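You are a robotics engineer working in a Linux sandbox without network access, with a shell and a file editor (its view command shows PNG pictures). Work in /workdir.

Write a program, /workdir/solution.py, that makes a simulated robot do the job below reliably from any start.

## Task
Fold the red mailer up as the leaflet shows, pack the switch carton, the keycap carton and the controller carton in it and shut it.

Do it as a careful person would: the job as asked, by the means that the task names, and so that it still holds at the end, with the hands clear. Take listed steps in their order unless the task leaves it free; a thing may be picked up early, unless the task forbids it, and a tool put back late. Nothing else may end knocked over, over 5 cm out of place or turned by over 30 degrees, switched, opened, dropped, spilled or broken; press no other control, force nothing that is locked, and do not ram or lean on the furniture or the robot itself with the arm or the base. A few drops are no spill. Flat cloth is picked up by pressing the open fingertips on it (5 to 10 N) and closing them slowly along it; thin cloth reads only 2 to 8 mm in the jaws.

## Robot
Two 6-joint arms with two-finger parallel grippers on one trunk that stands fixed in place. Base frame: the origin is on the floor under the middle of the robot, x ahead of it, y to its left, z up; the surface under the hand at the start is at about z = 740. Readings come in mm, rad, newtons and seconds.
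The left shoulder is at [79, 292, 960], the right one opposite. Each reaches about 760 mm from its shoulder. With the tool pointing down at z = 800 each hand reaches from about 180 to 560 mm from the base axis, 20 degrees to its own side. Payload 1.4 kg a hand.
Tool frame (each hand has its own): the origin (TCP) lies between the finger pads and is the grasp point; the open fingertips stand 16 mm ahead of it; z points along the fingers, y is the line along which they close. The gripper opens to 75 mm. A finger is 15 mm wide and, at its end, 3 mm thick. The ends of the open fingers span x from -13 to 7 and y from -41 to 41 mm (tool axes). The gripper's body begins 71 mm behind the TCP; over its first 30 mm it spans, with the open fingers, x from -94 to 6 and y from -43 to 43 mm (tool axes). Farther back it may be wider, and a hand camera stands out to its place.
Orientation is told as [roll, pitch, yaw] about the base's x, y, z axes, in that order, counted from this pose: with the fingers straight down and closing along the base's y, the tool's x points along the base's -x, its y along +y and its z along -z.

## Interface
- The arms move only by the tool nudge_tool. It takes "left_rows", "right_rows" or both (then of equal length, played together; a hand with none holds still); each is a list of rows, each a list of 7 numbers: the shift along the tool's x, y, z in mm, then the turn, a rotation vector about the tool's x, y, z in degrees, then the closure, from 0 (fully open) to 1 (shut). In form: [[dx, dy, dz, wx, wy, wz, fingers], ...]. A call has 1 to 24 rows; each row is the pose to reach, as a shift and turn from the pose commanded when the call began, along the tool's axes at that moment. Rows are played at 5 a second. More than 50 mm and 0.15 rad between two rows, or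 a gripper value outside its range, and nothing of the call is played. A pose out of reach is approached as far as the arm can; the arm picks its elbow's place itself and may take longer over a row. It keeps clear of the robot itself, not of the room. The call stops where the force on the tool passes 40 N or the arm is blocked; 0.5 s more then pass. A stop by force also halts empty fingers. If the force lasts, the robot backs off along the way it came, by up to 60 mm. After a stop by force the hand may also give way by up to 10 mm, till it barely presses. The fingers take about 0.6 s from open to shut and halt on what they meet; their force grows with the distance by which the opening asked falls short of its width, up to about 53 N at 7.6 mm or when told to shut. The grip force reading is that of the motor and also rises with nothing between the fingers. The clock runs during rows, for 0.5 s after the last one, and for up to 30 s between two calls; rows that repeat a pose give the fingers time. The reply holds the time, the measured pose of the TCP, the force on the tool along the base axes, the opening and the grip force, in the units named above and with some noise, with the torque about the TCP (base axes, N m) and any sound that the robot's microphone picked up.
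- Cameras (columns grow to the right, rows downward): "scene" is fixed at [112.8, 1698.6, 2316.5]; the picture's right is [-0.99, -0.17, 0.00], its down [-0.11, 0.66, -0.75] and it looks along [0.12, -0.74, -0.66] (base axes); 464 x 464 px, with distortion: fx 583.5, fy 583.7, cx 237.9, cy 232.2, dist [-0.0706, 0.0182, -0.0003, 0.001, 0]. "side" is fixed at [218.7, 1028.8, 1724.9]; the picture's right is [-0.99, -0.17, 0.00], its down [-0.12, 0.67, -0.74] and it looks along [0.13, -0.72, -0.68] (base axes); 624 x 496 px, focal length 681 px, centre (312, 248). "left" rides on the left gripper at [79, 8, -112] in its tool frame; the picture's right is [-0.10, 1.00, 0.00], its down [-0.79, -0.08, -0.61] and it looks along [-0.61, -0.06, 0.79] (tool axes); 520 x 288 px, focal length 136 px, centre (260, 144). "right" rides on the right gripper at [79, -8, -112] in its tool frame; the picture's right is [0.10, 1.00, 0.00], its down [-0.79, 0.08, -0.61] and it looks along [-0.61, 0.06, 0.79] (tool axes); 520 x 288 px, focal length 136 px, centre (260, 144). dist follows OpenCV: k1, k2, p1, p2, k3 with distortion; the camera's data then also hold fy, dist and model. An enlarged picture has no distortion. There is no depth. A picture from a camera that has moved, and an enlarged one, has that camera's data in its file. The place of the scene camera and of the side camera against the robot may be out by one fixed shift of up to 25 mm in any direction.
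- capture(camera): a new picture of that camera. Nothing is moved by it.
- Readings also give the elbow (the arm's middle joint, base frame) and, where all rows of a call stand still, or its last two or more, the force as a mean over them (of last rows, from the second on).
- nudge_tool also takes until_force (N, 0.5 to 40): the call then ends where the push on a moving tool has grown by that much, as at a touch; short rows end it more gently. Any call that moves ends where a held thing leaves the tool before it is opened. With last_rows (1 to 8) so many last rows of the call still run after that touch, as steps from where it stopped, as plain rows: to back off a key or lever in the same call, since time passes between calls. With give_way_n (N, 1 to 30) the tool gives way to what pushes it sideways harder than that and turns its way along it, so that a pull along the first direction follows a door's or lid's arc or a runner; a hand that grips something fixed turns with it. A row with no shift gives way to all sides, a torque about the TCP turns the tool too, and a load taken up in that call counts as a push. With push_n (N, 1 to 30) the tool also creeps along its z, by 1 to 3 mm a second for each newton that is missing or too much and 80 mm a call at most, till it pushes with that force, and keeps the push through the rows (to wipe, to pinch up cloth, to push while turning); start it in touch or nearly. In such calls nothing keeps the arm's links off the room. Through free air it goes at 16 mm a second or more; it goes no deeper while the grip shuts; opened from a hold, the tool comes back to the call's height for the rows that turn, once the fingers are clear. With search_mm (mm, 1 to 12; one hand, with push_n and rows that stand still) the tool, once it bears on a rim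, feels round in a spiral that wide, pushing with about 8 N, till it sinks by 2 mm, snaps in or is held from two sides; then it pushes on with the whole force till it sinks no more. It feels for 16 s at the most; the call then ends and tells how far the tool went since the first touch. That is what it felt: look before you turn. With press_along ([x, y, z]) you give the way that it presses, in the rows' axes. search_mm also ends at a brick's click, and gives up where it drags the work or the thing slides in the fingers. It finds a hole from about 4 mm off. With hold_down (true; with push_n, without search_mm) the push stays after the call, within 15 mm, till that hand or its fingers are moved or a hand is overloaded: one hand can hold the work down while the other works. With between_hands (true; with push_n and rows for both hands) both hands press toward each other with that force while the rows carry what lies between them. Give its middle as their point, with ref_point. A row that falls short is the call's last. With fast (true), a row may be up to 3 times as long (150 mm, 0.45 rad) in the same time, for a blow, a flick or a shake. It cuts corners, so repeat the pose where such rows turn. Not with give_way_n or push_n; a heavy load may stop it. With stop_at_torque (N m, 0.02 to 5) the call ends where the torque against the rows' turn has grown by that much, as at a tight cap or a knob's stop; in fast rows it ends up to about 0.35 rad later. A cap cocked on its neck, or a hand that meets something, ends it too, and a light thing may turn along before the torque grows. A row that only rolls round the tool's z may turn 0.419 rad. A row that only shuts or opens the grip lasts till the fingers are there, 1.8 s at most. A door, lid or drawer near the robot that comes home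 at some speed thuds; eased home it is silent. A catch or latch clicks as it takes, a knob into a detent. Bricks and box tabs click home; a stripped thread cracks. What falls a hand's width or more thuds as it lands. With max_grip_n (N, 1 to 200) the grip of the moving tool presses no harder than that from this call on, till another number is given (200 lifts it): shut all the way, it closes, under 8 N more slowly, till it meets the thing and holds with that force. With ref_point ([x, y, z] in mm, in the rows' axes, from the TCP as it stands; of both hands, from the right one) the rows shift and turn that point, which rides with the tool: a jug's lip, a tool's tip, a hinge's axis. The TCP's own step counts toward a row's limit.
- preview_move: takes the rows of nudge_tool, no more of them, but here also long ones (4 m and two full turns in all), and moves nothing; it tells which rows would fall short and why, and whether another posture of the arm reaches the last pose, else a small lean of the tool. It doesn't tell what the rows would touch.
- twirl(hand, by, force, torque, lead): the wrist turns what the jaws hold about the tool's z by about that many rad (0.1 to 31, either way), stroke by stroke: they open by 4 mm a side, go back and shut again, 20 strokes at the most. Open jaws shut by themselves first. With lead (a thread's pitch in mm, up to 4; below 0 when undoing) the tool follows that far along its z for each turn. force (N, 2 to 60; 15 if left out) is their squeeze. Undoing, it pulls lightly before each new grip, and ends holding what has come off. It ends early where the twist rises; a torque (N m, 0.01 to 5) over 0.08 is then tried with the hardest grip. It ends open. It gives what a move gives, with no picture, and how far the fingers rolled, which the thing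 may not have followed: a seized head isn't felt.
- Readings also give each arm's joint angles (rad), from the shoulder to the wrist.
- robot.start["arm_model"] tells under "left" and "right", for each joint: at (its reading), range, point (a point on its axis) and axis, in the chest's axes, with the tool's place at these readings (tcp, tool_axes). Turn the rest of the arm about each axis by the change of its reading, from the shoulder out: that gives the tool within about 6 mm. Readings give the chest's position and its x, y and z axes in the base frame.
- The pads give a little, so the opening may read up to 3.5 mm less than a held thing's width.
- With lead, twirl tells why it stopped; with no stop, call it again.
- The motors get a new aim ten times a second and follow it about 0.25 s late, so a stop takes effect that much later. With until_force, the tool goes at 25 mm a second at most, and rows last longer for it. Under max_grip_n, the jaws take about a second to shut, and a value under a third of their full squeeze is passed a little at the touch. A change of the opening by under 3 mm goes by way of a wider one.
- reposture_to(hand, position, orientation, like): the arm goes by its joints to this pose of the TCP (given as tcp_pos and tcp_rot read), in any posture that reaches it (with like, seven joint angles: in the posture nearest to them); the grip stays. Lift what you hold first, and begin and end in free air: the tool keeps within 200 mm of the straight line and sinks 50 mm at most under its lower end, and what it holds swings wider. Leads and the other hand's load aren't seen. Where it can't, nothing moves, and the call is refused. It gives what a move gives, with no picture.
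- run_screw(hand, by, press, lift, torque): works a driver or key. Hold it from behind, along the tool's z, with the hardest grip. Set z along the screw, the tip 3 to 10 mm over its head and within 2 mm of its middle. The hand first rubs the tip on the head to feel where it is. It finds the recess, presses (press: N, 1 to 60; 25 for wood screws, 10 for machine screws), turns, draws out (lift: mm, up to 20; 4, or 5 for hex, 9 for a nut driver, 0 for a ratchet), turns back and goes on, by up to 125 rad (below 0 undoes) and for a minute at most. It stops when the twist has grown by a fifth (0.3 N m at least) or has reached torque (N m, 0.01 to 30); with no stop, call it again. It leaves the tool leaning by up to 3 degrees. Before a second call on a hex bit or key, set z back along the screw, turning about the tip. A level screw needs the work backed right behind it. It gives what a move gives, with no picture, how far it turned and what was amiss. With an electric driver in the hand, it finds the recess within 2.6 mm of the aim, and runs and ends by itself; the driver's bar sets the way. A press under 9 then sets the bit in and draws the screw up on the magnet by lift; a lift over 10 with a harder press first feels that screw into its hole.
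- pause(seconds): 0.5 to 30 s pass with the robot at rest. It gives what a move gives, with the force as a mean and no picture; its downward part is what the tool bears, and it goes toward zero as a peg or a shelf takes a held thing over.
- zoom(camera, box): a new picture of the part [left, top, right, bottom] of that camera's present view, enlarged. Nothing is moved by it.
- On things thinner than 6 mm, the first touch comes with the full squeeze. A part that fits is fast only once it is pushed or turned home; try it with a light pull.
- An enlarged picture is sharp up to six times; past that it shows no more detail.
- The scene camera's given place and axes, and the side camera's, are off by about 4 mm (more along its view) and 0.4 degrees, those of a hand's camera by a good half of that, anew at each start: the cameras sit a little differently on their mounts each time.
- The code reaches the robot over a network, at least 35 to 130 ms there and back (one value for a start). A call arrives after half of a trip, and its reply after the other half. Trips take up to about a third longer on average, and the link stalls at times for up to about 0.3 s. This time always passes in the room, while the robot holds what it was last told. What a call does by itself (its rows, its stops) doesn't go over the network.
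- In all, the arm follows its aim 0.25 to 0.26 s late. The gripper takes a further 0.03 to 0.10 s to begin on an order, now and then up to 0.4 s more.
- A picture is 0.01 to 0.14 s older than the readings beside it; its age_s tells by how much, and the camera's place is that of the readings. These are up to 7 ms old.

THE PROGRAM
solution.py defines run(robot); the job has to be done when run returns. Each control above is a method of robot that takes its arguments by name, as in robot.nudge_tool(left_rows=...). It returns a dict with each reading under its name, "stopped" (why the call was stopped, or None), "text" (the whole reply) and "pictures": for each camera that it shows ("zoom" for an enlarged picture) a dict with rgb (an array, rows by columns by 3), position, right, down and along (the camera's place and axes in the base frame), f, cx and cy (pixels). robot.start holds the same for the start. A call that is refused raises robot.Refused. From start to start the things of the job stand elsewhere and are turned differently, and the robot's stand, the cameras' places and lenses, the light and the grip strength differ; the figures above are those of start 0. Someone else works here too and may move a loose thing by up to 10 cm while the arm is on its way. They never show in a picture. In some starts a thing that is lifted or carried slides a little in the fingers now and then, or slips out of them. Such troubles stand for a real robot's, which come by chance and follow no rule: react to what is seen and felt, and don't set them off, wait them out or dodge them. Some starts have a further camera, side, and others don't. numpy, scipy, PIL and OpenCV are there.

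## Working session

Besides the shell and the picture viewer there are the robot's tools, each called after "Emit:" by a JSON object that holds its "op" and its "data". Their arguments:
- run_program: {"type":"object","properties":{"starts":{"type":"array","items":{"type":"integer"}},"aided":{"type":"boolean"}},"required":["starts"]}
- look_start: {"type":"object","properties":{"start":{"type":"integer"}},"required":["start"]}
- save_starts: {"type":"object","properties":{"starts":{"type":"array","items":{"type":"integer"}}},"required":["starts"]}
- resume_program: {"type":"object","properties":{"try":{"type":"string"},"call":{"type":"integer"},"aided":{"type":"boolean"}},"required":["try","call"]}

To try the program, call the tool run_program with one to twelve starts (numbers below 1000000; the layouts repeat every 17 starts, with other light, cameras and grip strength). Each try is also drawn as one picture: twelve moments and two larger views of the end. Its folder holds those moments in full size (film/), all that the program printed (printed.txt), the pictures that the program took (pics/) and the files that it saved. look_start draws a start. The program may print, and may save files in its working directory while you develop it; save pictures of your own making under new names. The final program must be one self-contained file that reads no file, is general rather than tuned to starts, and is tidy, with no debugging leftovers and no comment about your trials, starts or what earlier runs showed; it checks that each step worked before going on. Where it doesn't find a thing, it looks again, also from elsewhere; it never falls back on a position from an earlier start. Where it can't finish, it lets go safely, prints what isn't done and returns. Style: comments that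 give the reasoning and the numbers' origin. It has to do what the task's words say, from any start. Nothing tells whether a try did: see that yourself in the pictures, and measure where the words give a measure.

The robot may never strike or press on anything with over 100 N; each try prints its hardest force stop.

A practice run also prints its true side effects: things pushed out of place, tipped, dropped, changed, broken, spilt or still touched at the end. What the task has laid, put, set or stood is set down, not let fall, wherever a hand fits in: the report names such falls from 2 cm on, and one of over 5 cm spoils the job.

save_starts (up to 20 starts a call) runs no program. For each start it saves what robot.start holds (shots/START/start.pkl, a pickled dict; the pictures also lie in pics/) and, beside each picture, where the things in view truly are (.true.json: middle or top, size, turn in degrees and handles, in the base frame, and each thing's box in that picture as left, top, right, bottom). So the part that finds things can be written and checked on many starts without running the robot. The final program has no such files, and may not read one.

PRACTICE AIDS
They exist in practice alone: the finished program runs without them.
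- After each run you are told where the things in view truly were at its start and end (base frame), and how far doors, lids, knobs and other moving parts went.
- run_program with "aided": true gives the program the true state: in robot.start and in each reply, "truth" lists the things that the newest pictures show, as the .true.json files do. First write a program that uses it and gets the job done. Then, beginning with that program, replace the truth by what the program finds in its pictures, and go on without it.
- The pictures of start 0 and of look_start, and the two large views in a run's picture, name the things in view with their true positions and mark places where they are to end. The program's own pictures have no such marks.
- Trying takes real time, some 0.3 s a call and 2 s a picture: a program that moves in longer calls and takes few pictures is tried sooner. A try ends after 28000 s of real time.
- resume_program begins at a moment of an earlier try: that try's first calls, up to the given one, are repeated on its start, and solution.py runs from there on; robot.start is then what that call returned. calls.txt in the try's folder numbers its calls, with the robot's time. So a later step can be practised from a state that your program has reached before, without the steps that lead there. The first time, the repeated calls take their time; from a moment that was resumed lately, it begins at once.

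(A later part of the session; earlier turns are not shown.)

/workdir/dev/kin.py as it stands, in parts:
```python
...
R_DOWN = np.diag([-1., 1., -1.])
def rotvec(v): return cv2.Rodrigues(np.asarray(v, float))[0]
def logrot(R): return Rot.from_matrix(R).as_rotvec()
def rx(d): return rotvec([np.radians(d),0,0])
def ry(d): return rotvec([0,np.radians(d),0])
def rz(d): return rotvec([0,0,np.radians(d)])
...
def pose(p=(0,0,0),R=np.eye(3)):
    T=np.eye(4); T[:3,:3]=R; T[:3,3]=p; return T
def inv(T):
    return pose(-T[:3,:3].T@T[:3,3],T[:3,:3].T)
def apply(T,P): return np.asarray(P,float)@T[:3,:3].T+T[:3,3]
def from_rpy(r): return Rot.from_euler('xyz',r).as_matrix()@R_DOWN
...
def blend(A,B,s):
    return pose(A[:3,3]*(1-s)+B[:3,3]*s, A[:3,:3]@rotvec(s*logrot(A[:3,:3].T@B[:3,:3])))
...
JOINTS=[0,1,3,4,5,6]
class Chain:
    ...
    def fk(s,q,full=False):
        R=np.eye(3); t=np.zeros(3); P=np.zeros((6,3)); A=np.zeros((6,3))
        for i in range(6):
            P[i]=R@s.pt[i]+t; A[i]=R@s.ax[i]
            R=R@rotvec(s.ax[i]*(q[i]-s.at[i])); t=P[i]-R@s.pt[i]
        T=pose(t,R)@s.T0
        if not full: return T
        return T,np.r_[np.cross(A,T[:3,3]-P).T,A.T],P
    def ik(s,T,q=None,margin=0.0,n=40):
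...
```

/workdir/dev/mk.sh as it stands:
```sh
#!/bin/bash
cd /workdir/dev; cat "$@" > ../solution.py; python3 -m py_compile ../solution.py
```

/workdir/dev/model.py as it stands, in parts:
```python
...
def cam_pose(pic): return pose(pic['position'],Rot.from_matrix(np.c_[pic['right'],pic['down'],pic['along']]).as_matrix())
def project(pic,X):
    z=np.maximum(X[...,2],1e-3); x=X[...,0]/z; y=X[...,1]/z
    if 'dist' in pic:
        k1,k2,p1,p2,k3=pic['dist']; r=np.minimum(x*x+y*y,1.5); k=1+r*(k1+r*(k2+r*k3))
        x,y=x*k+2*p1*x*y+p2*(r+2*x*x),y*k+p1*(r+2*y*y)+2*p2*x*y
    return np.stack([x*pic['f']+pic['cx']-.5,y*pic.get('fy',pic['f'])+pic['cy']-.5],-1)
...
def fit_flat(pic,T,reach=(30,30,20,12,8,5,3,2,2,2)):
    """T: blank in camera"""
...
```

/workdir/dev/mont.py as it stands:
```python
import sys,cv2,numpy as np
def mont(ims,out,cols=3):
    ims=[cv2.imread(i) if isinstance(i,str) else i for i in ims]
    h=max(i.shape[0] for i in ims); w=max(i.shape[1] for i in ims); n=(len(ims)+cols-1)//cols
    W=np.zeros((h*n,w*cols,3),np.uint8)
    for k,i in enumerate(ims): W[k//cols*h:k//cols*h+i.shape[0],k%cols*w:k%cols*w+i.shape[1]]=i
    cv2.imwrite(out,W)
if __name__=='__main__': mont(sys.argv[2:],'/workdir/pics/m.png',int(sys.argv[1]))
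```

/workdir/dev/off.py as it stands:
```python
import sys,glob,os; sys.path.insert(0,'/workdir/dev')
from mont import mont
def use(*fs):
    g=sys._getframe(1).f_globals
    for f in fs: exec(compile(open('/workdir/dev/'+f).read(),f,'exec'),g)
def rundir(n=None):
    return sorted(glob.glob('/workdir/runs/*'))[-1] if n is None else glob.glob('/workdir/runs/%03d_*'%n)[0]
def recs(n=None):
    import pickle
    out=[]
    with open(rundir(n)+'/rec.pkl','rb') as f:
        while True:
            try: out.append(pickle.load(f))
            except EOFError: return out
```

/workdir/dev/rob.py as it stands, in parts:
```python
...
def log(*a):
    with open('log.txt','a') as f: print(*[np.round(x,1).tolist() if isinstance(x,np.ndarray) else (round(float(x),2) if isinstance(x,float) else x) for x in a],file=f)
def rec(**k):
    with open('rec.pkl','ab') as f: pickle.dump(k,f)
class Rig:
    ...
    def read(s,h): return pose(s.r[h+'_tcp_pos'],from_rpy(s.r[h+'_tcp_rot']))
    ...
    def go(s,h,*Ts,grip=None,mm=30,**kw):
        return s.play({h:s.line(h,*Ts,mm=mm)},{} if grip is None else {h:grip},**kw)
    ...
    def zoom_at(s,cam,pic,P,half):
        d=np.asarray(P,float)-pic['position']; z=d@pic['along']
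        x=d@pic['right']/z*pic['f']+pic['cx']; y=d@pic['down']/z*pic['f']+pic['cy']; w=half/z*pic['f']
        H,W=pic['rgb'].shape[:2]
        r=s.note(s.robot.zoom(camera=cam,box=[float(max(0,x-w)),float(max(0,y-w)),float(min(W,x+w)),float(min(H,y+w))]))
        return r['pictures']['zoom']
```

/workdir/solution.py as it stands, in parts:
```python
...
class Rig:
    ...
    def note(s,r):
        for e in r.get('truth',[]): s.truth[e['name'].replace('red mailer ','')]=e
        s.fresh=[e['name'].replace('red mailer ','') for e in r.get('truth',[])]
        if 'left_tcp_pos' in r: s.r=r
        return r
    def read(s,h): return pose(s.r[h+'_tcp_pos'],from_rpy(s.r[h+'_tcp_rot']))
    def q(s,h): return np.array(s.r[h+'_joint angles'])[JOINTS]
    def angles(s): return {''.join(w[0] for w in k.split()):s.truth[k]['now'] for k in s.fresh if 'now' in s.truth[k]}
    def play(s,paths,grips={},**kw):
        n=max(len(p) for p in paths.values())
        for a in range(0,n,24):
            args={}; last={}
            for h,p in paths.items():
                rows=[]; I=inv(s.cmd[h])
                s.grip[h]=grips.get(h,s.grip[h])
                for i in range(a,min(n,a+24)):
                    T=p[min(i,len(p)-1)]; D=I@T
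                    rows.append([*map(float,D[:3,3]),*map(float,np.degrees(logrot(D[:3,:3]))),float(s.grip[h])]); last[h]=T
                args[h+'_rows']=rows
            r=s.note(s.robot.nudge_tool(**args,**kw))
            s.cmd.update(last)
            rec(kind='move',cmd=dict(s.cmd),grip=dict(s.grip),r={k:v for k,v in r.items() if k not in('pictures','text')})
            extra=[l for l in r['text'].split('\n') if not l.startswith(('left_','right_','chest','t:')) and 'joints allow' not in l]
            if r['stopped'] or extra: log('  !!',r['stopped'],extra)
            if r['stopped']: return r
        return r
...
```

View /workdir/pics/m.png

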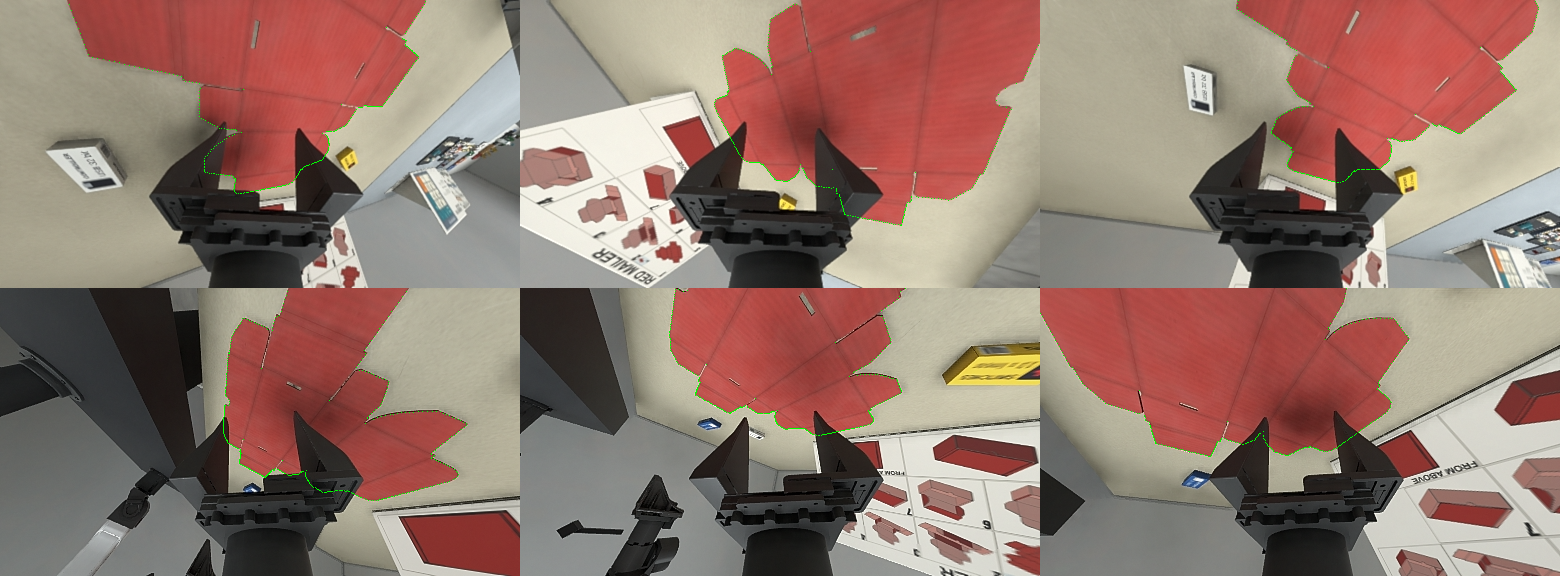

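```bash
cd /workdir; cat > dev/a3.py <<'EOF'
from off import *
use('kin.py','model.py')
np.set_printoptions(suppress=True,linewidth=160)
R=recs(5); st=R[0]['start']; data=pickle.load(open('/tmp/d.pkl','rb'))
for h in('right','left'):
    ch=Chain(st['arm_model'][h],np.array(st['chest position']))
    D=[d for d in data if d[0]==h]
    print(h,'fk vs read',np.abs([ch.fk(d[1])[:3,3]-d[2][:3,3] for d in D]).max(0))
    for mode in (0,1,2):
        A=[];b=[];prev=ch.at
        for _,q,Tr,Tt,n,res in D:
            F,J,P=ch.fk(q,True); W=np.array([1,1,1,200,200,200.])
            Rt=Tr[:3,:3]; mount=np.block([[Rt,np.zeros((3,3))],[np.zeros((3,3)),Rt/200]])
            p=Tr[:3,3]-[313,25,740]; S=np.array([[0,p[2],-p[1]],[-p[2],0,p[0]],[p[1],-p[0],0]])
            world=np.block([[np.eye(3)*.3,S/600*np.array([0,0,1])],[np.zeros((3,3)),np.diag([0,0,1])/600]])
            cols=[J/100,mount,world]
            ax=J[3:].T; com=[(P[1]+P[2])/2,(P[2]+P[3])/2,P[4],(P[5]*2+F[:3,3])/3]; m=[1.5,1,.8,.9]; first=[1,2,3,5]
            tau=np.array([sum(mm*np.cross(c-P[i],[0,0,-9.81])@ax[i] for c,mm,f in zip(com,m,first) if f>=i)/1000 for i in range(6)])
            if mode>=1: cols.append(J*tau/300)
            if mode>=2: cols.append(J*np.sign(q-prev)/200)
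            prev=q
            A.append(np.hstack(cols)*W[:,None]); b.append(np.r_[Tt[:3,3]-Tr[:3,3],logrot(Tt[:3,:3]@Rt.T)]*W)
        A=np.vstack(A);b=np.hstack(b); x=np.linalg.solve(A.T@A+.03*np.eye(A.shape[1]),A.T@b)
        r=(b-A@x).reshape(-1,6); print(mode,r.std(0).round(2),'\n ',np.degrees(x[:6]/100).round(2),x[6:12].round(1),x[18:].round(1))
    print(r.round(1))
EOF
python3 dev/a3.py
```

```text
right fk vs read [0.50306699 0.45178192 0.6655184 ]
0 [0.64 0.61 0.84 0.54 0.45 0.59] 
  [-0.33 -0.02  0.33 -0.92 -0.76  0.06] [-3.  -0.4  1.6  0.8 -0.4  0.3] []
1 [0.63 0.6  0.78 0.49 0.33 0.58] 
  [-0.33 -0.34 -0.89 -1.12 -0.86  0.  ] [-3.1 -0.9  2.2  1.  -0.1  0.4] [ 0.  -0.   1.6  0.   2.6  0.9]
2 [0.49 0.41 0.76 0.5  0.32 0.55] 
  [-0.32  0.02 -0.96 -1.18 -0.89 -0.05] [-2.7 -0.8  1.2  1.1 -0.1  0.3] [ 0.  -0.1  1.5  0.2  1.3  0.3 -0.3 -0.1 -0.2 -0.1 -0.3 -0.1]
[[ 0.1 -0.8  0.3  1.2 -0.5 -0.5]
 [-0.2 -0.3 -1.5 -0.7 -0.2 -0.7]
 [ 0.1 -0.4  1.1  0.8 -0.9 -1.3]
 [-0.7 -0.7 -0.9  0.  -0.2 -0.1]
 [ 0.2  0.4  0.1  0.  -0.2 -0.6]
 [ 0.3 -0.5 -0.2 -0.1  0.2 -0.1]
 [-1.2  0.3 -0.7 -0.4 -0.4 -0.5]
 [ 0.3  0.4  0.8 -0.1  0.3  0.6]
 [ 0.4 -0.3  0.3 -0.4  0.1  0.8]
 [ 0.5  0.3  0.7  0.2 -0.1  0.7]
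 [-0.1 -0.2 -0.6 -0.3 -0.5 -0. ]
 [-0.3  0.3 -0.2 -0.4 -0.1  0. ]
 [ 0.1  0.   1.2 -0.1 -0.3 -0.1]
 [ 0.5  0.4  0.5 -0.6  0.2  0.6]
 [-0.9  0.5 -1.1 -0.7 -0.2  0.2]
 [ 0.2  0.1  0.2 -0.4  0.3  0.1]]
left fk vs read [0.5621639  0.43002817 0.55647507]
0 [0.68 0.59 0.65 0.59 0.61 0.65] 
  [-0.14 -0.04  0.63 -1.99 -1.32  1.43] [ 2.4 -0.5 -4.8 -0.8 -0.6 -1. ] []
1 [0.5  0.61 0.6  0.4  0.3  0.67] 
  [-0.16 -1.44  0.87 -1.66 -1.26  1.41] [ 3.  -0.7 -2.4 -0.6 -0.9 -1.1] [ 0.   0.4 -0.3  3.2  3.9  1. ]
2 [0.45 0.52 0.6  0.4  0.27 0.65] 
  [-0.16 -1.29  0.9  -1.71 -1.23  1.41] [ 3.3 -0.8 -3.1 -0.4 -0.9 -1. ] [ 0.   0.4 -0.4  3.   4.9  0.8 -0.2 -0.1 -0.2 -0.1  0.1 -0.1]
[[ 0.8 -0.3 -0.6  0.6 -0.1  1. ]
 [ 0.6  1.1  0.2 -0.   0.2  0. ]
 [-0.   0.6 -0.2  0.3  0.2  0.3]
 [-0.6 -0.  -0.2 -0.   0.   0.5]
 [ 0.3  0.5 -0.   0.  -0.1  0.9]
 [-0.3  0.1 -1.5  0.7  0.  -0.3]
 [-0.6 -0.6 -0.   0.5 -0.1 -0.6]
 [ 0.1 -0.3  0.6 -0.1 -0.2 -0.4]
 [ 0.2  0.   1.  -0.2 -0.3 -0.8]
 [-0.1  0.4 -0.3 -0.9 -0.9  1.5]
 [-0.7  0.1  0.3  0.2  0.1 -0.4]
 [ 0.3  0.2  0.8 -0.4 -0.3 -0.6]
 [-0.5 -1.  -0.7  0.6 -0.3 -0.5]
 [-0.2 -0.2  0.5  0.1 -0.4  0.1]
 [-0.5 -0.3 -0.2  0.3  0.1  0.1]
 [ 0.5  0.5  0.1  0.1 -0.4 -0.6]]
```

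```bash
cd /workdir/dev; cat > e3.py <<'EOF'
def run(robot):
    g=Rig(robot)
    CAM=inv(g.read('left'))@cam_pose(robot.start['pictures']['left']); log(CAM.round(4).tolist())
    CAMR=inv(g.read('right'))@cam_pose(robot.start['pictures']['right']); log(CAMR.round(4).tolist())
    P=np.array([380,-130,850.])
    g.go('right',pose(P,R_DOWN),grip=1)
    C=pose([380,230,900],np.c_[[-1,0,0],[0,0,-1.],[0,-1,0]]@np.diag([-1,-1,1]))
    T=C@inv(CAM); ch=Chain(robot.start['arm_model']['left'],np.array(robot.start['chest position']))
    T=pose([380,130,900],rz(-90)@ry(-40)@R_DOWN)
    log(*ch.ik(T)); g.go('left',T,T,T)
    p=robot.capture(camera='left')['pictures']['left']
    for yaw in (0,-35,35):
        g.go('right',*[pose(P,rz(yaw)@R_DOWN)]*3)
        for dz,half in((90,130),(30,55)):
            z=g.zoom_at('left',p,P+[20,0,dz],half); rec(kind='pic',pic=z,T=g.read('right'))
    g.go('right',*[pose(P+[0,0,130],rx(60)@R_DOWN)]*3,grip=.7)
    z=g.zoom_at('left',p,P+[20,0,130],50); rec(kind='pic',pic=z,T=g.read('right'))
    z=g.zoom_at('left',p,P+[20,0,130],130); rec(kind='pic',pic=z,T=g.read('right'))
    g.go('right',*[pose(P+[0,0,50],R_DOWN)]*4,grip=0)
    robot.zoom(camera='right',box=[205,105,315,165])
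EOF
./mk.sh kin.py rob.py model.py e3.py
```

```text
(no output)
```

Emit:
{"op": "run_program", "data": {"starts": [3], "aided": true}}

```text
start 3: the program ran to its end; ended at 20 s after 17 calls; force stops 0; side effects: none; picture: runs/006_start3/film.png
truly, at the start (base frame, mm): red mailer middle [313.0, 25.0, 741.0], turned -89.0 degrees; switch carton middle [493.0, 246.0, 749.0], turned -125.0 degrees; red mailer inside top [317.0, 25.0, 743.0], turned -89.0 degrees; keycap carton middle [352.0, -318.0, 748.0], turned -103.0 degrees; controller carton middle [471.0, -212.0, 748.0], turned -173.0 degrees; red mailer right inner wall middle [317.0, -161.0, 741.0], turned to -0.0 degrees (shut 90.0, open 0.0); red mailer right wall top middle [316.0, -130.0, 741.0], turned to -0.0 degrees (shut 90.0, open 0.0); red mailer right outer wall middle [316.0, -97.0, 741.0], turned to -0.0 degrees (shut 90.0, open 0.0); red mailer right back ear middle [394.0, -85.0, 741.0], turned to 0.0 degrees (shut 90.0, open 0.0); red mailer right front ear middle [236.0, -89.0, 741.0], turned to -0.0 degrees (shut 90.0, open 0.0); red mailer left front ear middle [231.0, 135.0, 741.0], turned to -0.0 degrees (shut 90.0, open 0.0); red mailer front wall middle [232.0, 23.0, 741.0], turned to 0.0 degrees (shut 90.0, open 0.0); red mailer right lid wing middle [475.0, -74.0, 741.0], turned to 0.0 degrees (shut 90.0, open 0.0); red mailer left outer wall middle [309.0, 147.0, 741.0], turned to -0.0 degrees (shut 90.0, open 0.0); red mailer left wall top middle [309.0, 180.0, 741.0], turned to -0.0 degrees (shut 90.0, open 0.0); red mailer left inner wall middle [308.0, 211.0, 741.0], turned to -0.0 degrees (shut 90.0, open 0.0)
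truly, at the end (base frame, mm): red mailer middle [313.0, 25.0, 741.0], turned -89.0 degrees; switch carton middle [493.0, 246.0, 749.0], turned -125.0 degrees; red mailer inside top [317.0, 25.0, 743.0], turned -89.0 degrees; keycap carton middle [352.0, -318.0, 748.0], turned -103.0 degrees; controller carton middle [471.0, -212.0, 748.0], turned -173.0 degrees; red mailer left back ear middle [389.0, 139.0, 741.0], turned to 0.0 degrees (shut 90.0, open 0.0); red mailer right back ear middle [394.0, -85.0, 741.0], turned to 0.0 degrees (shut 90.0, open 0.0); red mailer right wall top middle [316.0, -130.0, 741.0], turned to -0.0 degrees (shut 90.0, open 0.0); red mailer right inner wall middle [317.0, -161.0, 741.0], turned to -0.0 degrees (shut 90.0, open 0.0); red mailer right outer wall middle [316.0, -97.0, 741.0], turned to -0.0 degrees (shut 90.0, open 0.0); red mailer left outer wall middle [309.0, 147.0, 741.0], turned to -0.0 degrees (shut 90.0, open 0.0); red mailer left wall top middle [309.0, 180.0, 741.0], turned to -0.0 degrees (shut 90.0, open 0.0); red mailer left lid wing middle [470.0, 132.0, 741.0], turned to 0.0 degrees (shut 90.0, open 0.0); red mailer back wall middle [393.0, 27.0, 741.0], turned to -0.0 degrees (shut 90.0, open 0.0); red mailer right lid wing middle [475.0, -74.0, 741.0], turned to 0.0 degrees (shut 90.0, open 0.0); red mailer left inner wall middle [308.0, 211.0, 741.0], turned to -0.0 degrees (shut 90.0, open 0.0)
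truly, parts that move: red mailer right inner wall turns from 90 (shut) to 0 (open) degrees: -0 at the start, -0 to -0 on the way, -0 at the end; red mailer right wall top turns from 90 (shut) to 0 (open) degrees: -0 at the start, -0 to -0 on the way, -0 at the end; red mailer right outer wall turns from 90 (shut) to 0 (open) degrees: -0 at the start, -0 to -0 on the way, -0 at the end; red mailer right back ear turns from 90 (shut) to 0 (open) degrees: 0 at the start, 0 to 0 on the way, 0 at the end; red mailer right front ear turns from 90 (shut) to 0 (open) degrees: -0 at the start, -0 to -0 on the way, -0 at the end; red mailer left front ear turns from 90 (shut) to 0 (open) degrees: -0 at the start, -0 to -0 on the way, -0 at the end; red mailer front wall turns from 90 (shut) to 0 (open) degrees: 0 at the start, 0 to 0 on the way, 0 at the end; red mailer right lid wing turns from 90 (shut) to 0 (open) degrees: 0 at the start, 0 to 0 on the way, 0 at the end
```

```bash
cd /workdir; d=$(ls -d runs/* | tail -1); cat $d/log.txt | head -20; python3 - <<EOF
import sys,glob; sys.path.insert(0,'dev')
from mont import *
ims=[cv2.imread(n) for n in sorted(glob.glob('$d/pics/*zoom.png'))]
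ims=[(255*(i/255.)**.6).astype('u1') for i in ims]
mont(ims,'pics/m.png')
EOF
```

```text
[[-0.0979, -0.787, -0.6091, 79.3874], [0.9952, -0.0785, -0.0586, 8.0633], [-0.0017, -0.6119, 0.7909, -112.6405], [0.0, 0.0, 0.0, 1.0]]
[[0.0983, -0.787, -0.6091, 78.856], [0.9952, 0.0769, 0.0612, -7.4559], [-0.0013, -0.6121, 0.7908, -111.0378], [0.0, 0.0, 0.0, 1.0]]
[0.3, 0.2, 1.9, 0.7, 0.9, -1.2] 0.0
```

View /workdir/pics/m.png

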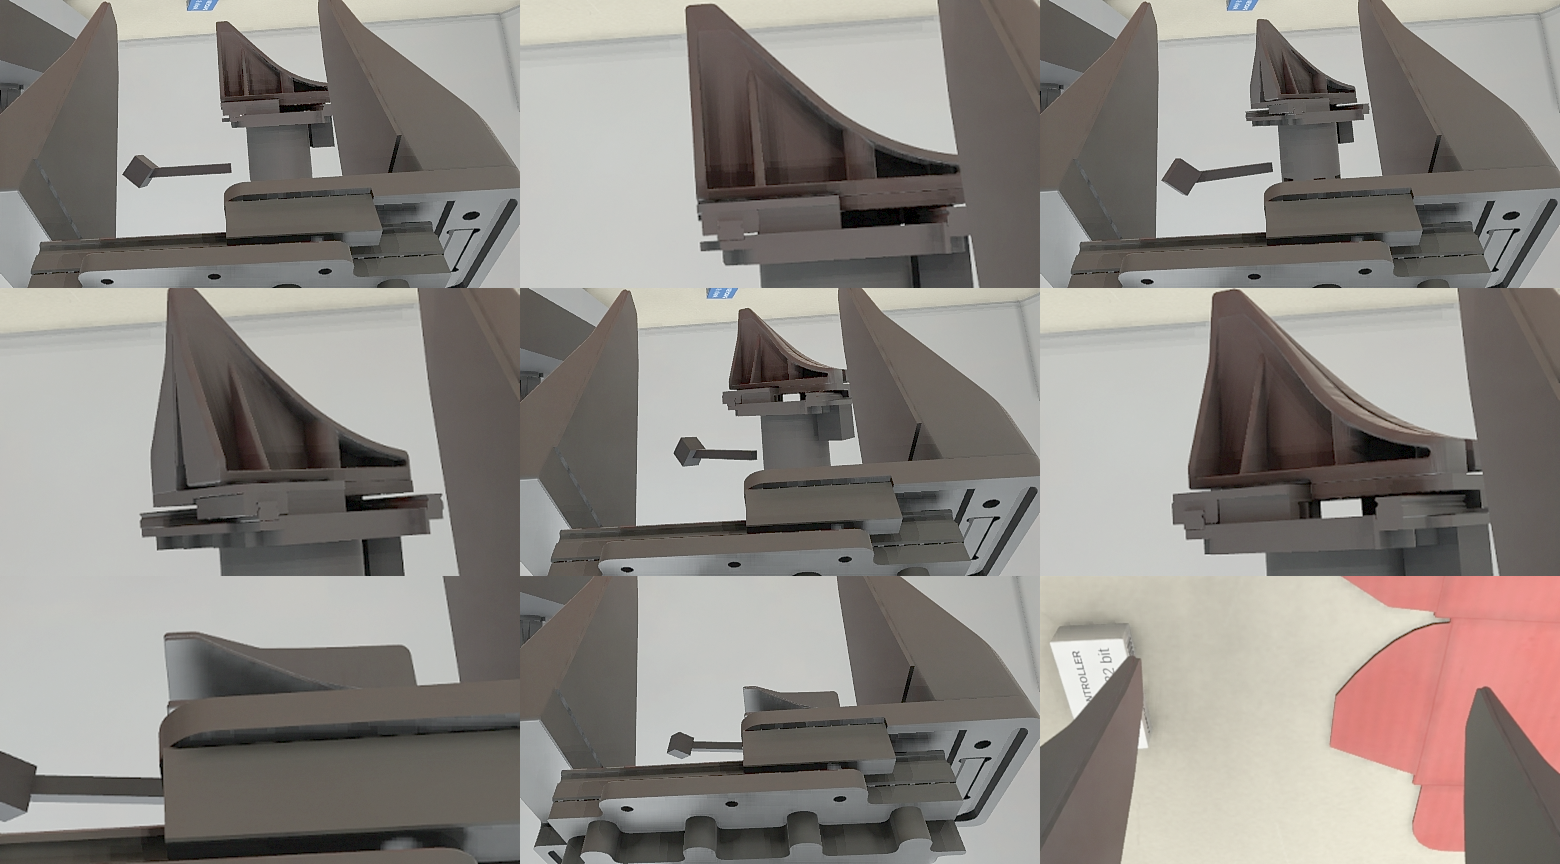

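```bash
cd /workdir; cat > dev/a4.py <<'EOF'
from off import *
use('kin.py','model.py')
np.set_printoptions(suppress=True,linewidth=160)
def back(r,pts,ax,off=0):
    p=r['pic'];C=inv(r['T'])@cam_pose(p); out=[]
    for x,y in pts:
        d=C[:3,:3]@[(x-p['cx'])/p['f'],(y-p['cy'])/p['f'],1]; out.append(C[:3,3]+d*(off-C[ax,3])/d[ax])
    return np.array(out)
R=[r for r in recs(6) if r['kind']=='pic']
a=back(R[1],[(166,8),(192,3),(176,198),(230,45),(265,80),(310,118),(370,145),(438,158)],1); print((a-a[0]).round(1),a[0])
a=back(R[0],[(217,22),(227,20),(222,100),(123,172),(155,172),(140,155),(140,188),(230,168),(248,130),(310,130),(332,145),(222,120),(330,120)],1); print((a-a[0]).round(1))
R=[r for r in recs(4) if r['kind']=='pic']
a=back(R[1],[(247,385),(268,385),(232,320),(280,320),(207,243),(290,243),(150,140),(325,140),(82,35),(347,35)],0,0); print((a-a[0]).round(1))
a=back(R[3],[(440,388),(457,388),(440,320),(468,320),(443,243),(480,243),(447,35),(560,35)],0,0); print((a-a[0]).round(1))
a=back(R[2],[(207,425),(381,425),(120,250),(432,250),(184,200),(382,200),(213,100),(346,100)],0,0); print((a-a[:2].mean(0)).round(1))
# tips in start pictures
import json
for s in range(3):
    st=pickle.load(open('/workdir/shots/%d/start.pkl'%s,'rb'))
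    for h in('left','right'):
        print((inv(pose(st[h+'_tcp_pos'],from_rpy(st[h+'_tcp_rot'])))@cam_pose(st['pictures'][h]))[:3].round(3).ravel(), st['pictures'][h]['f'])
EOF
python3 dev/a4.py
```

```text
[[  0.    0.    0. ]
 [-10.4   0.    1.1]
 [  1.3   0.  -75.2]
 [-24.    0.  -17.2]
 [-36.4   0.  -32.3]
 [-52.2   0.  -48.5]
 [-73.7   0.  -60.7]
 [-98.5   0.  -67.5]] [10.64671344  0.         27.08143495]
[[   0.     0.     0. ]
 [  -9.8    0.     1.2]
 [   0.5    0.   -75.6]
 [  95.6    0.  -134.4]
 [  66.1    0.  -136.2]
 [  79.4    0.  -120.3]
 [  80.3    0.  -149.3]
 [  -2.3    0.  -137. ]
 [ -21.2    0.  -104.7]
 [ -77.     0.  -108.5]
 [ -94.9    0.  -123. ]
 [   1.9    0.   -94. ]
 [ -95.9    0.  -100.9]]
[[  0.    0.    0. ]
 [  0.    4.2   0.2]
 [  0.   -2.2 -13.2]
 [  0.    7.4 -12.7]
 [  0.   -6.2 -28.9]
 [  0.   10.4 -28.1]
 [  0.  -16.2 -50. ]
 [  0.   18.7 -48.3]
 [  0.  -28.3 -71.5]
 [  0.   24.4 -69. ]]
[[  0.    0.    0. ]
 [  0.    3.4   0.2]
 [  0.    0.8 -13.7]
 [  0.    6.5 -13.4]
 [  0.    2.3 -29.2]
 [  0.    9.8 -28.8]
 [  0.    5.6 -70.8]
 [  0.   28.4 -69.8]]
[[   0.   -38.5   -2.1]
 [   0.    38.5    2.1]
 [   0.   -71.1  -80.7]
 [   0.    65.8  -74.5]
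 [   0.   -41.9 -101.2]
 [   0.    44.9  -97.5]
 [   0.   -26.4 -143.9]
 [   0.    31.6 -141.7]]
[  -0.098   -0.787   -0.609   79.296    0.995   -0.077   -0.061    8.345    0.001   -0.612    0.791 -112.802] 135.7
[   0.098   -0.787   -0.609   78.588    0.995    0.077    0.06    -7.497   -0.      -0.612    0.791 -111.214] 135.7
[  -0.096   -0.788   -0.608   79.443    0.995   -0.075   -0.059    8.305    0.001   -0.611    0.792 -113.142] 135.7
[   0.1     -0.787   -0.609   79.158    0.995    0.079    0.061   -6.655    0.      -0.612    0.791 -111.333] 135.7
[  -0.095   -0.786   -0.611   79.909    0.995   -0.075   -0.059    7.589    0.      -0.613    0.79  -112.916] 135.7
[   0.099   -0.787   -0.609   80.005    0.995    0.079    0.059   -6.995    0.002   -0.612    0.791 -111.178] 135.7
```

```bash
cd /workdir; cat > dev/a5.py <<'EOF'
from off import *
use('kin.py','model.py')
np.set_printoptions(suppress=True,linewidth=160)
R=recs(5); st=R[0]['start']
for h in('right','left'):
    ch=Chain(st['arm_model'][h],np.array(st['chest position'])); prev=None; E=[]
    for r in R:
        if r['kind']=='pic' and r['h']==h:
            qc,_=ch.ik(r['cmd'],r['q'])
            if prev is not None:
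                qp,_=ch.ik(blend(prev,r['cmd'],.9),qc)
                E.append(np.r_[(r['q']-qc)*1000,np.sign(qc-qp)])
            prev=r['cmd']
    E=np.array(E)
    for j in range(6): print(h,j,np.sort(E[E[:,6+j]>0,j]).round(0),np.sort(E[E[:,6+j]<0,j]).round(0))
print([np.round(r['r']['right_force'],1).tolist() for r in R if r['kind']=='move'][:16])
EOF
python3 dev/a5.py
```

```text
right 0 [-2. -2. -2. -2. -1. -1.  1.  2.] [1. 1. 1. 2. 2. 4. 4.]
right 1 [-13.  -8.  -7.  -7.  -7.  -6.  -5.  -5.  -5.  -4.] [ 5.  5.  6.  9. 10.]
right 2 [-5. -5. -3. -0.  0.  5.] [-3.  4.  5.  8.  8.  9. 10. 13. 16.]
right 3 [-12. -11.  -9.  -9.  -6.  -4.  -4.  -2.  -1.] [-3. -1.  0.  1.  2.  3.]
right 4 [-6. -5. -5. -3. -2. -2.] [-0.  1.  2.  2.  4.  4.  4.  7.  8.]
right 5 [-6. -6. -5. -4. -3. -3. -2.] [2. 2. 2. 3. 3. 3. 5. 7.]
left 0 [-6. -6. -6. -6. -5. -4. -4. -2. -2.  0.] [2. 2. 4. 4. 4.]
left 1 [-14.  -6.  -5.  -5.  -4.  -3.  -1.   0.] [ 5.  5.  6.  7.  7.  8. 10.]
left 2 [-11.  -8.  -5.  -3.  -3.  -1.  -1.   0.] [-9. -2.  1.  2.  4.  7. 14.]
left 3 [-7. -1.  0.  1.  1.  3.  7.] [-2. -1.  2.  2.  3.  4.  4.  6.]
left 4 [-8. -8. -7. -5. -4. -3. -2. -0.  0.  2.] [0. 3. 4. 6. 8.]
left 5 [-6. -6. -6. -6. -5. -4. -4. -4. -3. -2.] [-0.  1.  3.  4.  8.]
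[[-0.6, -1.1, -0.9], [-2.0, -1.3, 1.2], [0.0, -0.6, -0.4], [0.0, -0.4, 0.4], [1.4, 1.4, -0.6], [-1.4, 0.0, -0.3], [0.0, 0.0, -0.5], [-0.3, -0.7, -0.2], [0.7, 0.9, -0.1], [0.0, 0.9, 0.4], [-1.4, -0.8, 0.5], [-0.3, -0.9, -0.3], [-1.2, -0.3, 0.1], [-0.8, -0.7, -0.4], [0.5, -0.1, -1.3], [-0.2, -1.4, 0.2]]
```

```bash
cd /workdir/dev; cat > arm.py <<'EOF'
import base64
HANDS=('left','right'); TABLE=740.
TIP=np.array([1.,0,16]); APEX=np.array([6.,38.6,15.2])
STICK=np.array([.003,.0065,.005,.004,.004,.004])
def log(*a):
    with open('log.txt','a') as f: print(*[np.round(x,1).tolist() if isinstance(x,np.ndarray) else (round(float(x),2) if isinstance(x,float) else x) for x in a],file=f)
def rec(**k):
    with open('rec.pkl','ab') as f: pickle.dump(k,f)
def twist(x): return pose(x[:3],rotvec(x[3:]))
def gap(A,B): return np.r_[A[:3,3]-B[:3,3],logrot(A[:3,:3]@B[:3,:3].T)]
def tip_pose(p,R): return pose(np.asarray(p,float)-R@TIP,R)
class Arm:
    def __init__(s,name,start):
        s.name=name; s.chain=Chain(start['arm_model'][name],np.array(start['chest position']))
        s.cmd=pose(start[name+'_tcp_pos'],from_rpy(start[name+'_tcp_rot'])); s.aim=s.cmd; s.grip=0.
        s.q=s.chain.at.copy(); s.qaim=s.q.copy(); s.side=np.zeros(6); s.trim=np.zeros(6)
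        s.cam=inv(s.cmd)@cam_pose(start['pictures'][name]); s.par=np.zeros(18)
    def sag(s,q):
        F,J,P=s.chain.fk(q,True); com=[(P[1]+P[2])/2,(P[2]+P[3])/2,P[4],(P[5]*2+F[:3,3])/3]
        return np.array([sum(m*np.cross(c-P[i],[0,0,-.00981])@J[3:,i] for c,m,f in zip(com,(1.5,1,.8,.9),(1,2,3,5)) if f>=i) for i in range(6)])
    def true(s,q=None,par=None,sag=None):
        q=s.q if q is None else q; par=s.par if par is None else par
        return s.chain.fk(q+par[:6]+par[6:12]*(s.sag(q) if sag is None else sag))@twist(par[12:])
    def joints(s,T,q,margin=0.):
        qt,e=s.chain.ik(T@inv(twist(s.par[12:])),q+s.par[:6],margin)
        return qt-s.par[:6]-s.par[6:12]*s.sag(qt),e
    def command(s,T):
        q,e=s.joints(T,s.qaim)
        if e>2: log('  unreachable',s.name,e,q)
        s.side=np.clip(s.side+(q-s.qaim)/.004,-1,1); s.qaim=q; s.aim=T
        return s.chain.fk(q+STICK*s.side+s.trim)
    def tip(s): return apply(s.true(),TIP)
class Rig:
    def __init__(s,robot,state=None):
        s.robot=robot; s.truth={}; s.calls=0; s.views=[]
        if state: s.__dict__.update(state)
        else: s.arm={h:Arm(h,robot.start) for h in HANDS}; s.fixed={c:p for c,p in robot.start['pictures'].items() if c not in HANDS}
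        s.note(robot.start)
    def save(s,name):
        st={k:v for k,v in s.__dict__.items() if k not in('robot','r')}
        st['arm']={h:{k:(v.__dict__ if k=='chain' else v) for k,v in a.__dict__.items()} for h,a in s.arm.items()}
        st['fixed']={c:{**p,'rgb':np.zeros(p['rgb'].shape[:2]+(0,))} for c,p in s.fixed.items()}
        pickle.dump(st,open('st_%s.pkl'%name,'wb')); log('== saved',name,'call',s.calls,'t',s.r['t'])
    def call(s,name,**k):
        s.calls+=1; return s.note(getattr(s.robot,name)(**k))
    def note(s,r):
        for e in r.get('truth',[]): s.truth[e['name'].replace('red mailer ','')]=e
        s.fresh=[e['name'].replace('red mailer ','') for e in r.get('truth',[])]
        if 'left_tcp_pos' in r:
            s.r=r
            for h,a in s.arm.items(): a.q=np.array(r[h+'_joint angles'])[JOINTS]
        return r
    def angles(s):
        m=s.truth['red mailer']
        return ' '.join('%s=%d'%(SHORT.get(k,k),s.truth[k]['now']) for k in sorted(s.fresh) if 'now' in s.truth[k] and abs(s.truth[k]['now'])>.5)+' | %d %d %d y%d t%s'%(*m['centre'],m['yaw'],m.get('tilt'))
    def play(s,paths,grips={},**kw):
        n=max(len(p) for p in paths.values())
        for first in range(0,n,24):
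            args={}
            for h,p in paths.items():
                a=s.arm[h]; I=inv(a.cmd); a.grip=grips.get(h,a.grip); rows=[]
                for i in range(first,min(n,first+24)):
                    a.cmd=a.command(p[min(i,len(p)-1)]); D=I@a.cmd
                    rows.append([*map(float,D[:3,3]),*map(float,np.degrees(logrot(D[:3,:3]))),float(a.grip)])
                args[h+'_rows']=rows
            r=s.call('nudge_tool',**args,**kw)
            rec(kind='move',aim={h:a.aim for h,a in s.arm.items()},true={h:a.true() for h,a in s.arm.items()},r={k:v for k,v in r.items() if k not in('pictures','text')})
            extra=[l for l in r['text'].split('\n') if not l.startswith(('left_','right_','chest','t:')) and 'joints allow' not in l]
            if r['stopped'] or extra: log('  !!',r['stopped'],extra)
            if r['stopped']: return r
        return r
    def line(s,h,*Ts,mm=35,rad=.12):
        out=[]; A=s.arm[h].aim
        for B in Ts:
            d=gap(A,B); n=int(max(1,np.ceil(np.linalg.norm(d[:3])/mm),np.ceil(np.linalg.norm(d[3:])/rad)))
            out+=[blend(A,B,(i+1)/n) for i in range(n)]; A=B
        return out
    def go(s,h,*Ts,grip=None,mm=35,**kw):
        return s.play({h:s.line(h,*Ts,mm=mm)},{} if grip is None else {h:grip},**kw)
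    def both(s,L,R,mm=35,grips={}):
        return s.play({'left':s.line('left',*L,mm=mm),'right':s.line('right',*R,mm=mm)},grips)
    def err(s,h): return s.arm[h].tip()-apply(s.arm[h].aim,TIP)
    def force(s,h): return np.array(s.r[h+'_force'])
    def snap(s,cam): return s.call('capture',camera=cam)['pictures'][cam]
    def zoom(s,cam,box): return s.call('zoom',camera=cam,box=[float(b) for b in box])['pictures']['zoom']
    def zoom_at(s,cam,P,half):
        pic=s.fixed[cam]; X=apply(inv(cam_pose(pic)),P); x,y=project(pic,X); w=half/X[2]*pic['f']; H,W=pic['rgb'].shape[:2]
        return s.zoom(cam,[max(0,x-w),max(0,y-w),min(W,x+w),min(H,y+w)])
    def at(s,u,v,z=0): return apply(s.B,[u,v,z])
SHORT={'front wall':'front','back wall':'back','tuck flap':'tuck'}
for _w,_s in(('left','L'),('right','R')):
    for _a,_b in(('outer wall','outer'),('wall top','top'),('inner wall','inner'),('front ear','fear'),('back ear','bear'),('lid wing','wing')): SHORT[_w+' '+_a]=_b+_s
def restore(robot):
    st=pickle.loads(base64.b64decode(STATE))
    for h,d in st['arm'].items():
        a=Arm.__new__(Arm); a.__dict__.update(d); a.chain=Chain.__new__(Chain); a.chain.__dict__.update(d['chain']); st['arm'][h]=a
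    return Rig(robot,st)
def find_tips(g,h):
    a=g.arm[h]; pic=g.zoom(h,[205,105,315,165]); R=cv2.GaussianBlur(pic['rgb'][...,0].astype('f4'),(0,0),1)
    seen=[]; I=inv(a.cam)
    for sg in(-1,1):
        x,y=project(pic,apply(I,APEX*[1,sg,1])).astype(int); x0,y0=max(0,x-45),max(0,y-45)
        w=R[y0:y+60,x0:x+45]; dark=w<(np.median(w[:12])+np.percentile(w[-30:],15))/2
        n,lab,stats,_=cv2.connectedComponentsWithStats(dark.astype('u1')); k=1+stats[1:,4].argmax(); ys,xs=np.nonzero(lab==k)
        top=ys<=ys.min()+3; seen.append([xs[top].mean()+x0,ys.min()+y0-.5])
    from scipy.optimize import least_squares
    o=least_squares(lambda d:(project(pic,apply(I,APEX*np.array([[1,-1,1],[1,1,1]])+d))-seen).ravel(),np.zeros(3))
    log('tips',h,o.x,o.fun); a.cam=pose(-o.x)@a.cam
def solve_calibration(g):
    from scipy.optimize import least_squares
    sig=np.r_[np.radians([.5,.7,.7,1.3,1.3,1.3]),[.0005,.001,.001,.006,.01,.005],[1,1,1],np.radians([.3,.3,.3])]
    mean=np.r_[np.zeros(6),[0,.0005,.001,.005,.01,0],np.zeros(6)]; B0=g.B
    def unpack(x): return {'left':mean+x[:18]*sig,'right':mean+x[18:36]*sig},B0@pose(x[36:39],rz(x[39]))
    def res(x):
        par,B=unpack(x); out=[x[:36],[(B[2,3]-TABLE)/2]]
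        for h,q,sag,T in g.views:
            out.append(gap(g.arm[h].true(q,par[h],sag),B@T@inv(g.arm[h].cam))*[1.4,1.4,1.4,350,350,350])
        return np.concatenate(out)
    o=least_squares(res,np.zeros(40),max_nfev=8); par,g.B=unpack(o.x)
    for h in HANDS: g.arm[h].par=par[h]; g.arm[h].aim=g.arm[h].true(g.arm[h].qaim)
    log('calib',o.fun[37:].reshape(-1,6).std(0),g.B[:3,3],np.degrees(logrot(g.B[:3,:3]))[2],o.x[:36])
def view(g,h):
    a=g.arm[h]; pic=g.snap(h); T,n,res=fit_flat(pic,inv(a.true()@a.cam)@g.B)
    if n>100 and res<.2: g.views.append((h,a.q.copy(),a.sag(a.q),inv(T)))
    else: log('bad view',h,n,res)
    return inv(T)@inv(a.cam)
def calibrate(g):
    c=g.B[:3,3]
    for h,sg in(('right',-1),('left',1)):
        o='left' if h=='right' else 'right'
        g.go(o,pose([300,-330*sg,900],R_DOWN))
        for k,(dx,dy,z,yaw,pitch,roll) in enumerate([(60,30,110,20,0,0),(0,0,70,80,-15,0),(-40,20,80,70,0,-25),(30,90,70,40,-30,10),(100,140,70,0,0,25),(120,30,90,-15,-10,-20),(120,20,70,60,-10,25)]):
            T=pose(c+[dx,dy*sg,z],rz(-sg*yaw)@ry(pitch)@rx(-sg*roll)@R_DOWN); g.go(h,T,T)
            if k==0: find_tips(g,h)
            view(g,h)
    solve_calibration(g)
EOF
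cat > mk.sh <<'EOF'
#!/bin/bash
# mk.sh files... ; ST=run:name embeds a saved state
cd /workdir/dev; cat "$@" > ../solution.py
if [ -n "$ST" ]; then f=$(ls /workdir/runs/$(printf %03d ${ST%%:*})_*/st_${ST##*:}.pkl); echo "STATE='$(base64 -w0 $f)'" >> ../solution.py; fi
python3 -m py_compile ../solution.py
EOF
cat > e4.py <<'EOF'
def run(robot):
    g=Rig(robot); m=g.truth['red mailer']; g.B=pose([*m['centre'][:2],740],rz(m['yaw']))
    calibrate(g)
    L=g.arm['left']; R=g.arm['right']
    hold=rx(-20)@R_DOWN
    g.both([tip_pose(g.at(-60,0,60),hold)],[tip_pose(g.at(225,0,60),rx(15)@R_DOWN)],grips={'left':1,'right':1})
    g.save('cal')
    for h,uv,Rm in(('left',(-60,0),hold),('right',(225,0),rx(15)@R_DOWN)):
        for z in (20,10,6,3,0,-3,-6,-10,-15):
            g.go(h,tip_pose(g.at(*uv,z),Rm),mm=15); log(h,z,apply(inv(g.B),g.arm[h].tip()),g.force(h))
        T=view(g,h); log('seen tip',apply(T,TIP))
    g.zoom_at('side',g.at(190,0,0),90)
    g.go('right',tip_pose(g.at(225,0,-2),rx(15)@R_DOWN))
    g.save('held')
    for u,z in [(218,-2),(214,-2),(210,-2),(206,-2),(202,-2),(202,2),(202,6),(202,10),(200,15),(198,20),(195,30),(185,40),(170,45),(150,45)]:
        g.go('right',tip_pose(g.at(u,0,z),rx(15)@R_DOWN)); log(u,z,apply(inv(g.B),R.tip()),g.force('right'),g.angles())
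    g.zoom_at('side',g.at(150,0,0),120)
    g.go('right',tip_pose(g.at(240,0,60),rx(15)@R_DOWN)); log(g.angles())
    g.call('pause',seconds=3); log(g.angles())
EOF
./mk.sh kin.py model.py arm.py e4.py
```

```text
(no output)
```

Emit:
{"op": "run_program", "data": {"starts": [3], "aided": true}}

```text
start 3: the program crashed; ended at 16 s after 13 calls; force stops 0; side effects: none; picture: runs/007_start3/film.png
truly, at the start (base frame, mm): red mailer middle [313.0, 25.0, 741.0], turned -89.0 degrees; switch carton middle [493.0, 246.0, 749.0], turned -125.0 degrees; red mailer inside top [317.0, 25.0, 743.0], turned -89.0 degrees; keycap carton middle [352.0, -318.0, 748.0], turned -103.0 degrees; controller carton middle [471.0, -212.0, 748.0], turned -173.0 degrees; red mailer right inner wall middle [317.0, -161.0, 741.0], turned to -0.0 degrees (shut 90.0, open 0.0); red mailer right wall top middle [316.0, -130.0, 741.0], turned to -0.0 degrees (shut 90.0, open 0.0); red mailer right outer wall middle [316.0, -97.0, 741.0], turned to -0.0 degrees (shut 90.0, open 0.0); red mailer right back ear middle [394.0, -85.0, 741.0], turned to 0.0 degrees (shut 90.0, open 0.0); red mailer right front ear middle [236.0, -89.0, 741.0], turned to -0.0 degrees (shut 90.0, open 0.0); red mailer left front ear middle [231.0, 135.0, 741.0], turned to -0.0 degrees (shut 90.0, open 0.0); red mailer front wall middle [232.0, 23.0, 741.0], turned to 0.0 degrees (shut 90.0, open 0.0); red mailer right lid wing middle [475.0, -74.0, 741.0], turned to 0.0 degrees (shut 90.0, open 0.0); red mailer left outer wall middle [309.0, 147.0, 741.0], turned to -0.0 degrees (shut 90.0, open 0.0); red mailer left wall top middle [309.0, 180.0, 741.0], turned to -0.0 degrees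 (shut 90.0, open 0.0); red mailer left inner wall middle [308.0, 211.0, 741.0], turned to -0.0 degrees (shut 90.0, open 0.0)
truly, at the end (base frame, mm): red mailer middle [313.0, 25.0, 741.0], turned -89.0 degrees; switch carton middle [493.0, 246.0, 749.0], turned -125.0 degrees; red mailer inside top [317.0, 25.0, 743.0], turned -89.0 degrees; keycap carton middle [352.0, -318.0, 748.0], turned -103.0 degrees; controller carton middle [471.0, -212.0, 748.0], turned -173.0 degrees; red mailer right back ear middle [394.0, -85.0, 741.0], turned to 0.0 degrees (shut 90.0, open 0.0); red mailer right lid wing middle [475.0, -74.0, 741.0], turned to 0.0 degrees (shut 90.0, open 0.0); red mailer right wall top middle [316.0, -130.0, 741.0], turned to -0.0 degrees (shut 90.0, open 0.0); red mailer right outer wall middle [316.0, -97.0, 741.0], turned to -0.0 degrees (shut 90.0, open 0.0); red mailer right inner wall middle [317.0, -161.0, 741.0], turned to -0.0 degrees (shut 90.0, open 0.0); red mailer back wall middle [393.0, 27.0, 741.0], turned to -0.0 degrees (shut 90.0, open 0.0); red mailer lid middle [472.0, 29.0, 741.0], turned to -0.0 degrees (shut 90.0, open 0.0); red mailer right front ear middle [236.0, -89.0, 741.0], turned to -0.0 degrees (shut 90.0, open 0.0); red mailer left inner wall middle [308.0, 211.0, 741.0], turned to -0.0 degrees (shut 90.0, open 0.0); red mailer tuck flap middle [547.0, 31.0, 741.0], turned to -0.0 degrees (shut 90.0, open 0.0); red mailer left wall top middle [309.0, 180.0, 741.0], turned to -0.0 degrees (shut 90.0, open 0.0)
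truly, parts that move: red mailer right inner wall turns from 90 (shut) to 0 (open) degrees: -0 at the start, -0 to -0 on the way, -0 at the end; red mailer right wall top turns from 90 (shut) to 0 (open) degrees: -0 at the start, -0 to -0 on the way, -0 at the end; red mailer right outer wall turns from 90 (shut) to 0 (open) degrees: -0 at the start, -0 to -0 on the way, -0 at the end; red mailer right back ear turns from 90 (shut) to 0 (open) degrees: 0 at the start, 0 to 0 on the way, 0 at the end; red mailer right front ear turns from 90 (shut) to 0 (open) degrees: -0 at the start, -0 to -0 on the way, -0 at the end; red mailer left front ear turns from 90 (shut) to 0 (open) degrees: -0 at the start, -0 to -0 on the way, -0 at the end; red mailer front wall turns from 90 (shut) to 0 (open) degrees: 0 at the start, 0 to 0 on the way, 0 at the end; red mailer right lid wing turns from 90 (shut) to 0 (open) degrees: 0 at the start, 0 to 0 on the way, 0 at the end
Traceback (most recent call last):
  File "solution.py", line 257, in run
    calibrate(g)
    ~~~~~~~~~^^^
  File "solution.py", line 251, in calibrate
    T=pose(c+[dx,dy*sg,z],rz(-sg*yaw)@ry(pitch)@rx(-sg*roll)@R_DOWN); g.go(h,T,T)
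                                                                      ~~~~^^^^^^^
  File "solution.py", line 197, in go
    return s.play({h:s.line(h,*Ts,mm=mm)},{} if grip is None else {h:grip},**kw)
           ~~~~~~^^^^^^^^^^^^^^^^^^^^^^^^^^^^^^^^^^^^^^^^^^^^^^^^^^^^^^^^^^^^^^^
  File "solution.py", line 184, in play
    r=s.call('nudge_tool',**args,**kw)
  File "solution.py", line 163, in call
    s.calls+=1; return s.note(getattr(s.robot,name)(**k))
                              ~~~~~~~~~~~~~~~~~~~~~^^^^^
Refused: row 8 steps farther than a row can; nothing moved
```

```bash
cd /workdir; d=$(ls -d runs/* | tail -1); cat $d/log.txt; tail -3 $d/calls.txt; python3 dev/mont.py 2 $d/pics/*zoom.png
```

```text
tips right [3.5, 2.1, -3.5] [-0.0, 0.3, 0.0, -0.4]
  unreachable right 64.52 [0.7, 1.2, 0.5, 1.4, 1.9, 1.0]
  unreachable right 64.52 [0.7, 1.2, 0.5, 1.4, 1.9, 1.0]
10 12.6 s capture
11 15.2 s nudge_tool
12 15.3 s capture
```

View /workdir/pics/m.png

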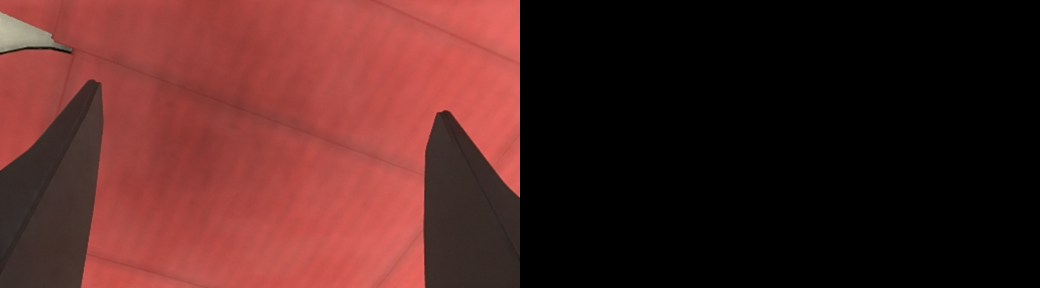

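```bash
cd /workdir; cat > dev/a6.py <<'EOF'
from off import *
use('kin.py','model.py','arm.py')
st=pickle.load(open('/workdir/shots/0/start.pkl','rb'))
ch=Chain(st['arm_model']['right'],np.array(st['chest position']))
for z in (740,800,900):
  for tilt in (-30,-15,0,15,30,45,60,80):
    ok=[]
    for r in range(100,800,10):
        T=tip_pose([60+r,-300,z],ry(-tilt)@R_DOWN); q,e=ch.ik(T,[0,.6,1.5,1,1.57,0],.03,80)
        if e<1: ok.append(r)
    print(z,tilt,min(ok) if ok else None,max(ok) if ok else None)
EOF
python3 dev/a6.py
```

```text
740 -30 100 340
740 -15 100 420
740 0 100 490
740 15 130 550
740 30 200 620
740 45 270 680
740 60 350 730
740 80 540 760
800 -30 100 320
800 -15 100 400
800 0 100 480
800 15 100 550
800 30 150 610
800 45 250 680
800 60 320 730
800 80 500 770
900 -30 100 220
900 -15 100 330
900 0 100 430
900 15 100 520
900 30 100 590
900 45 120 660
900 60 200 720
900 80 360 780
```

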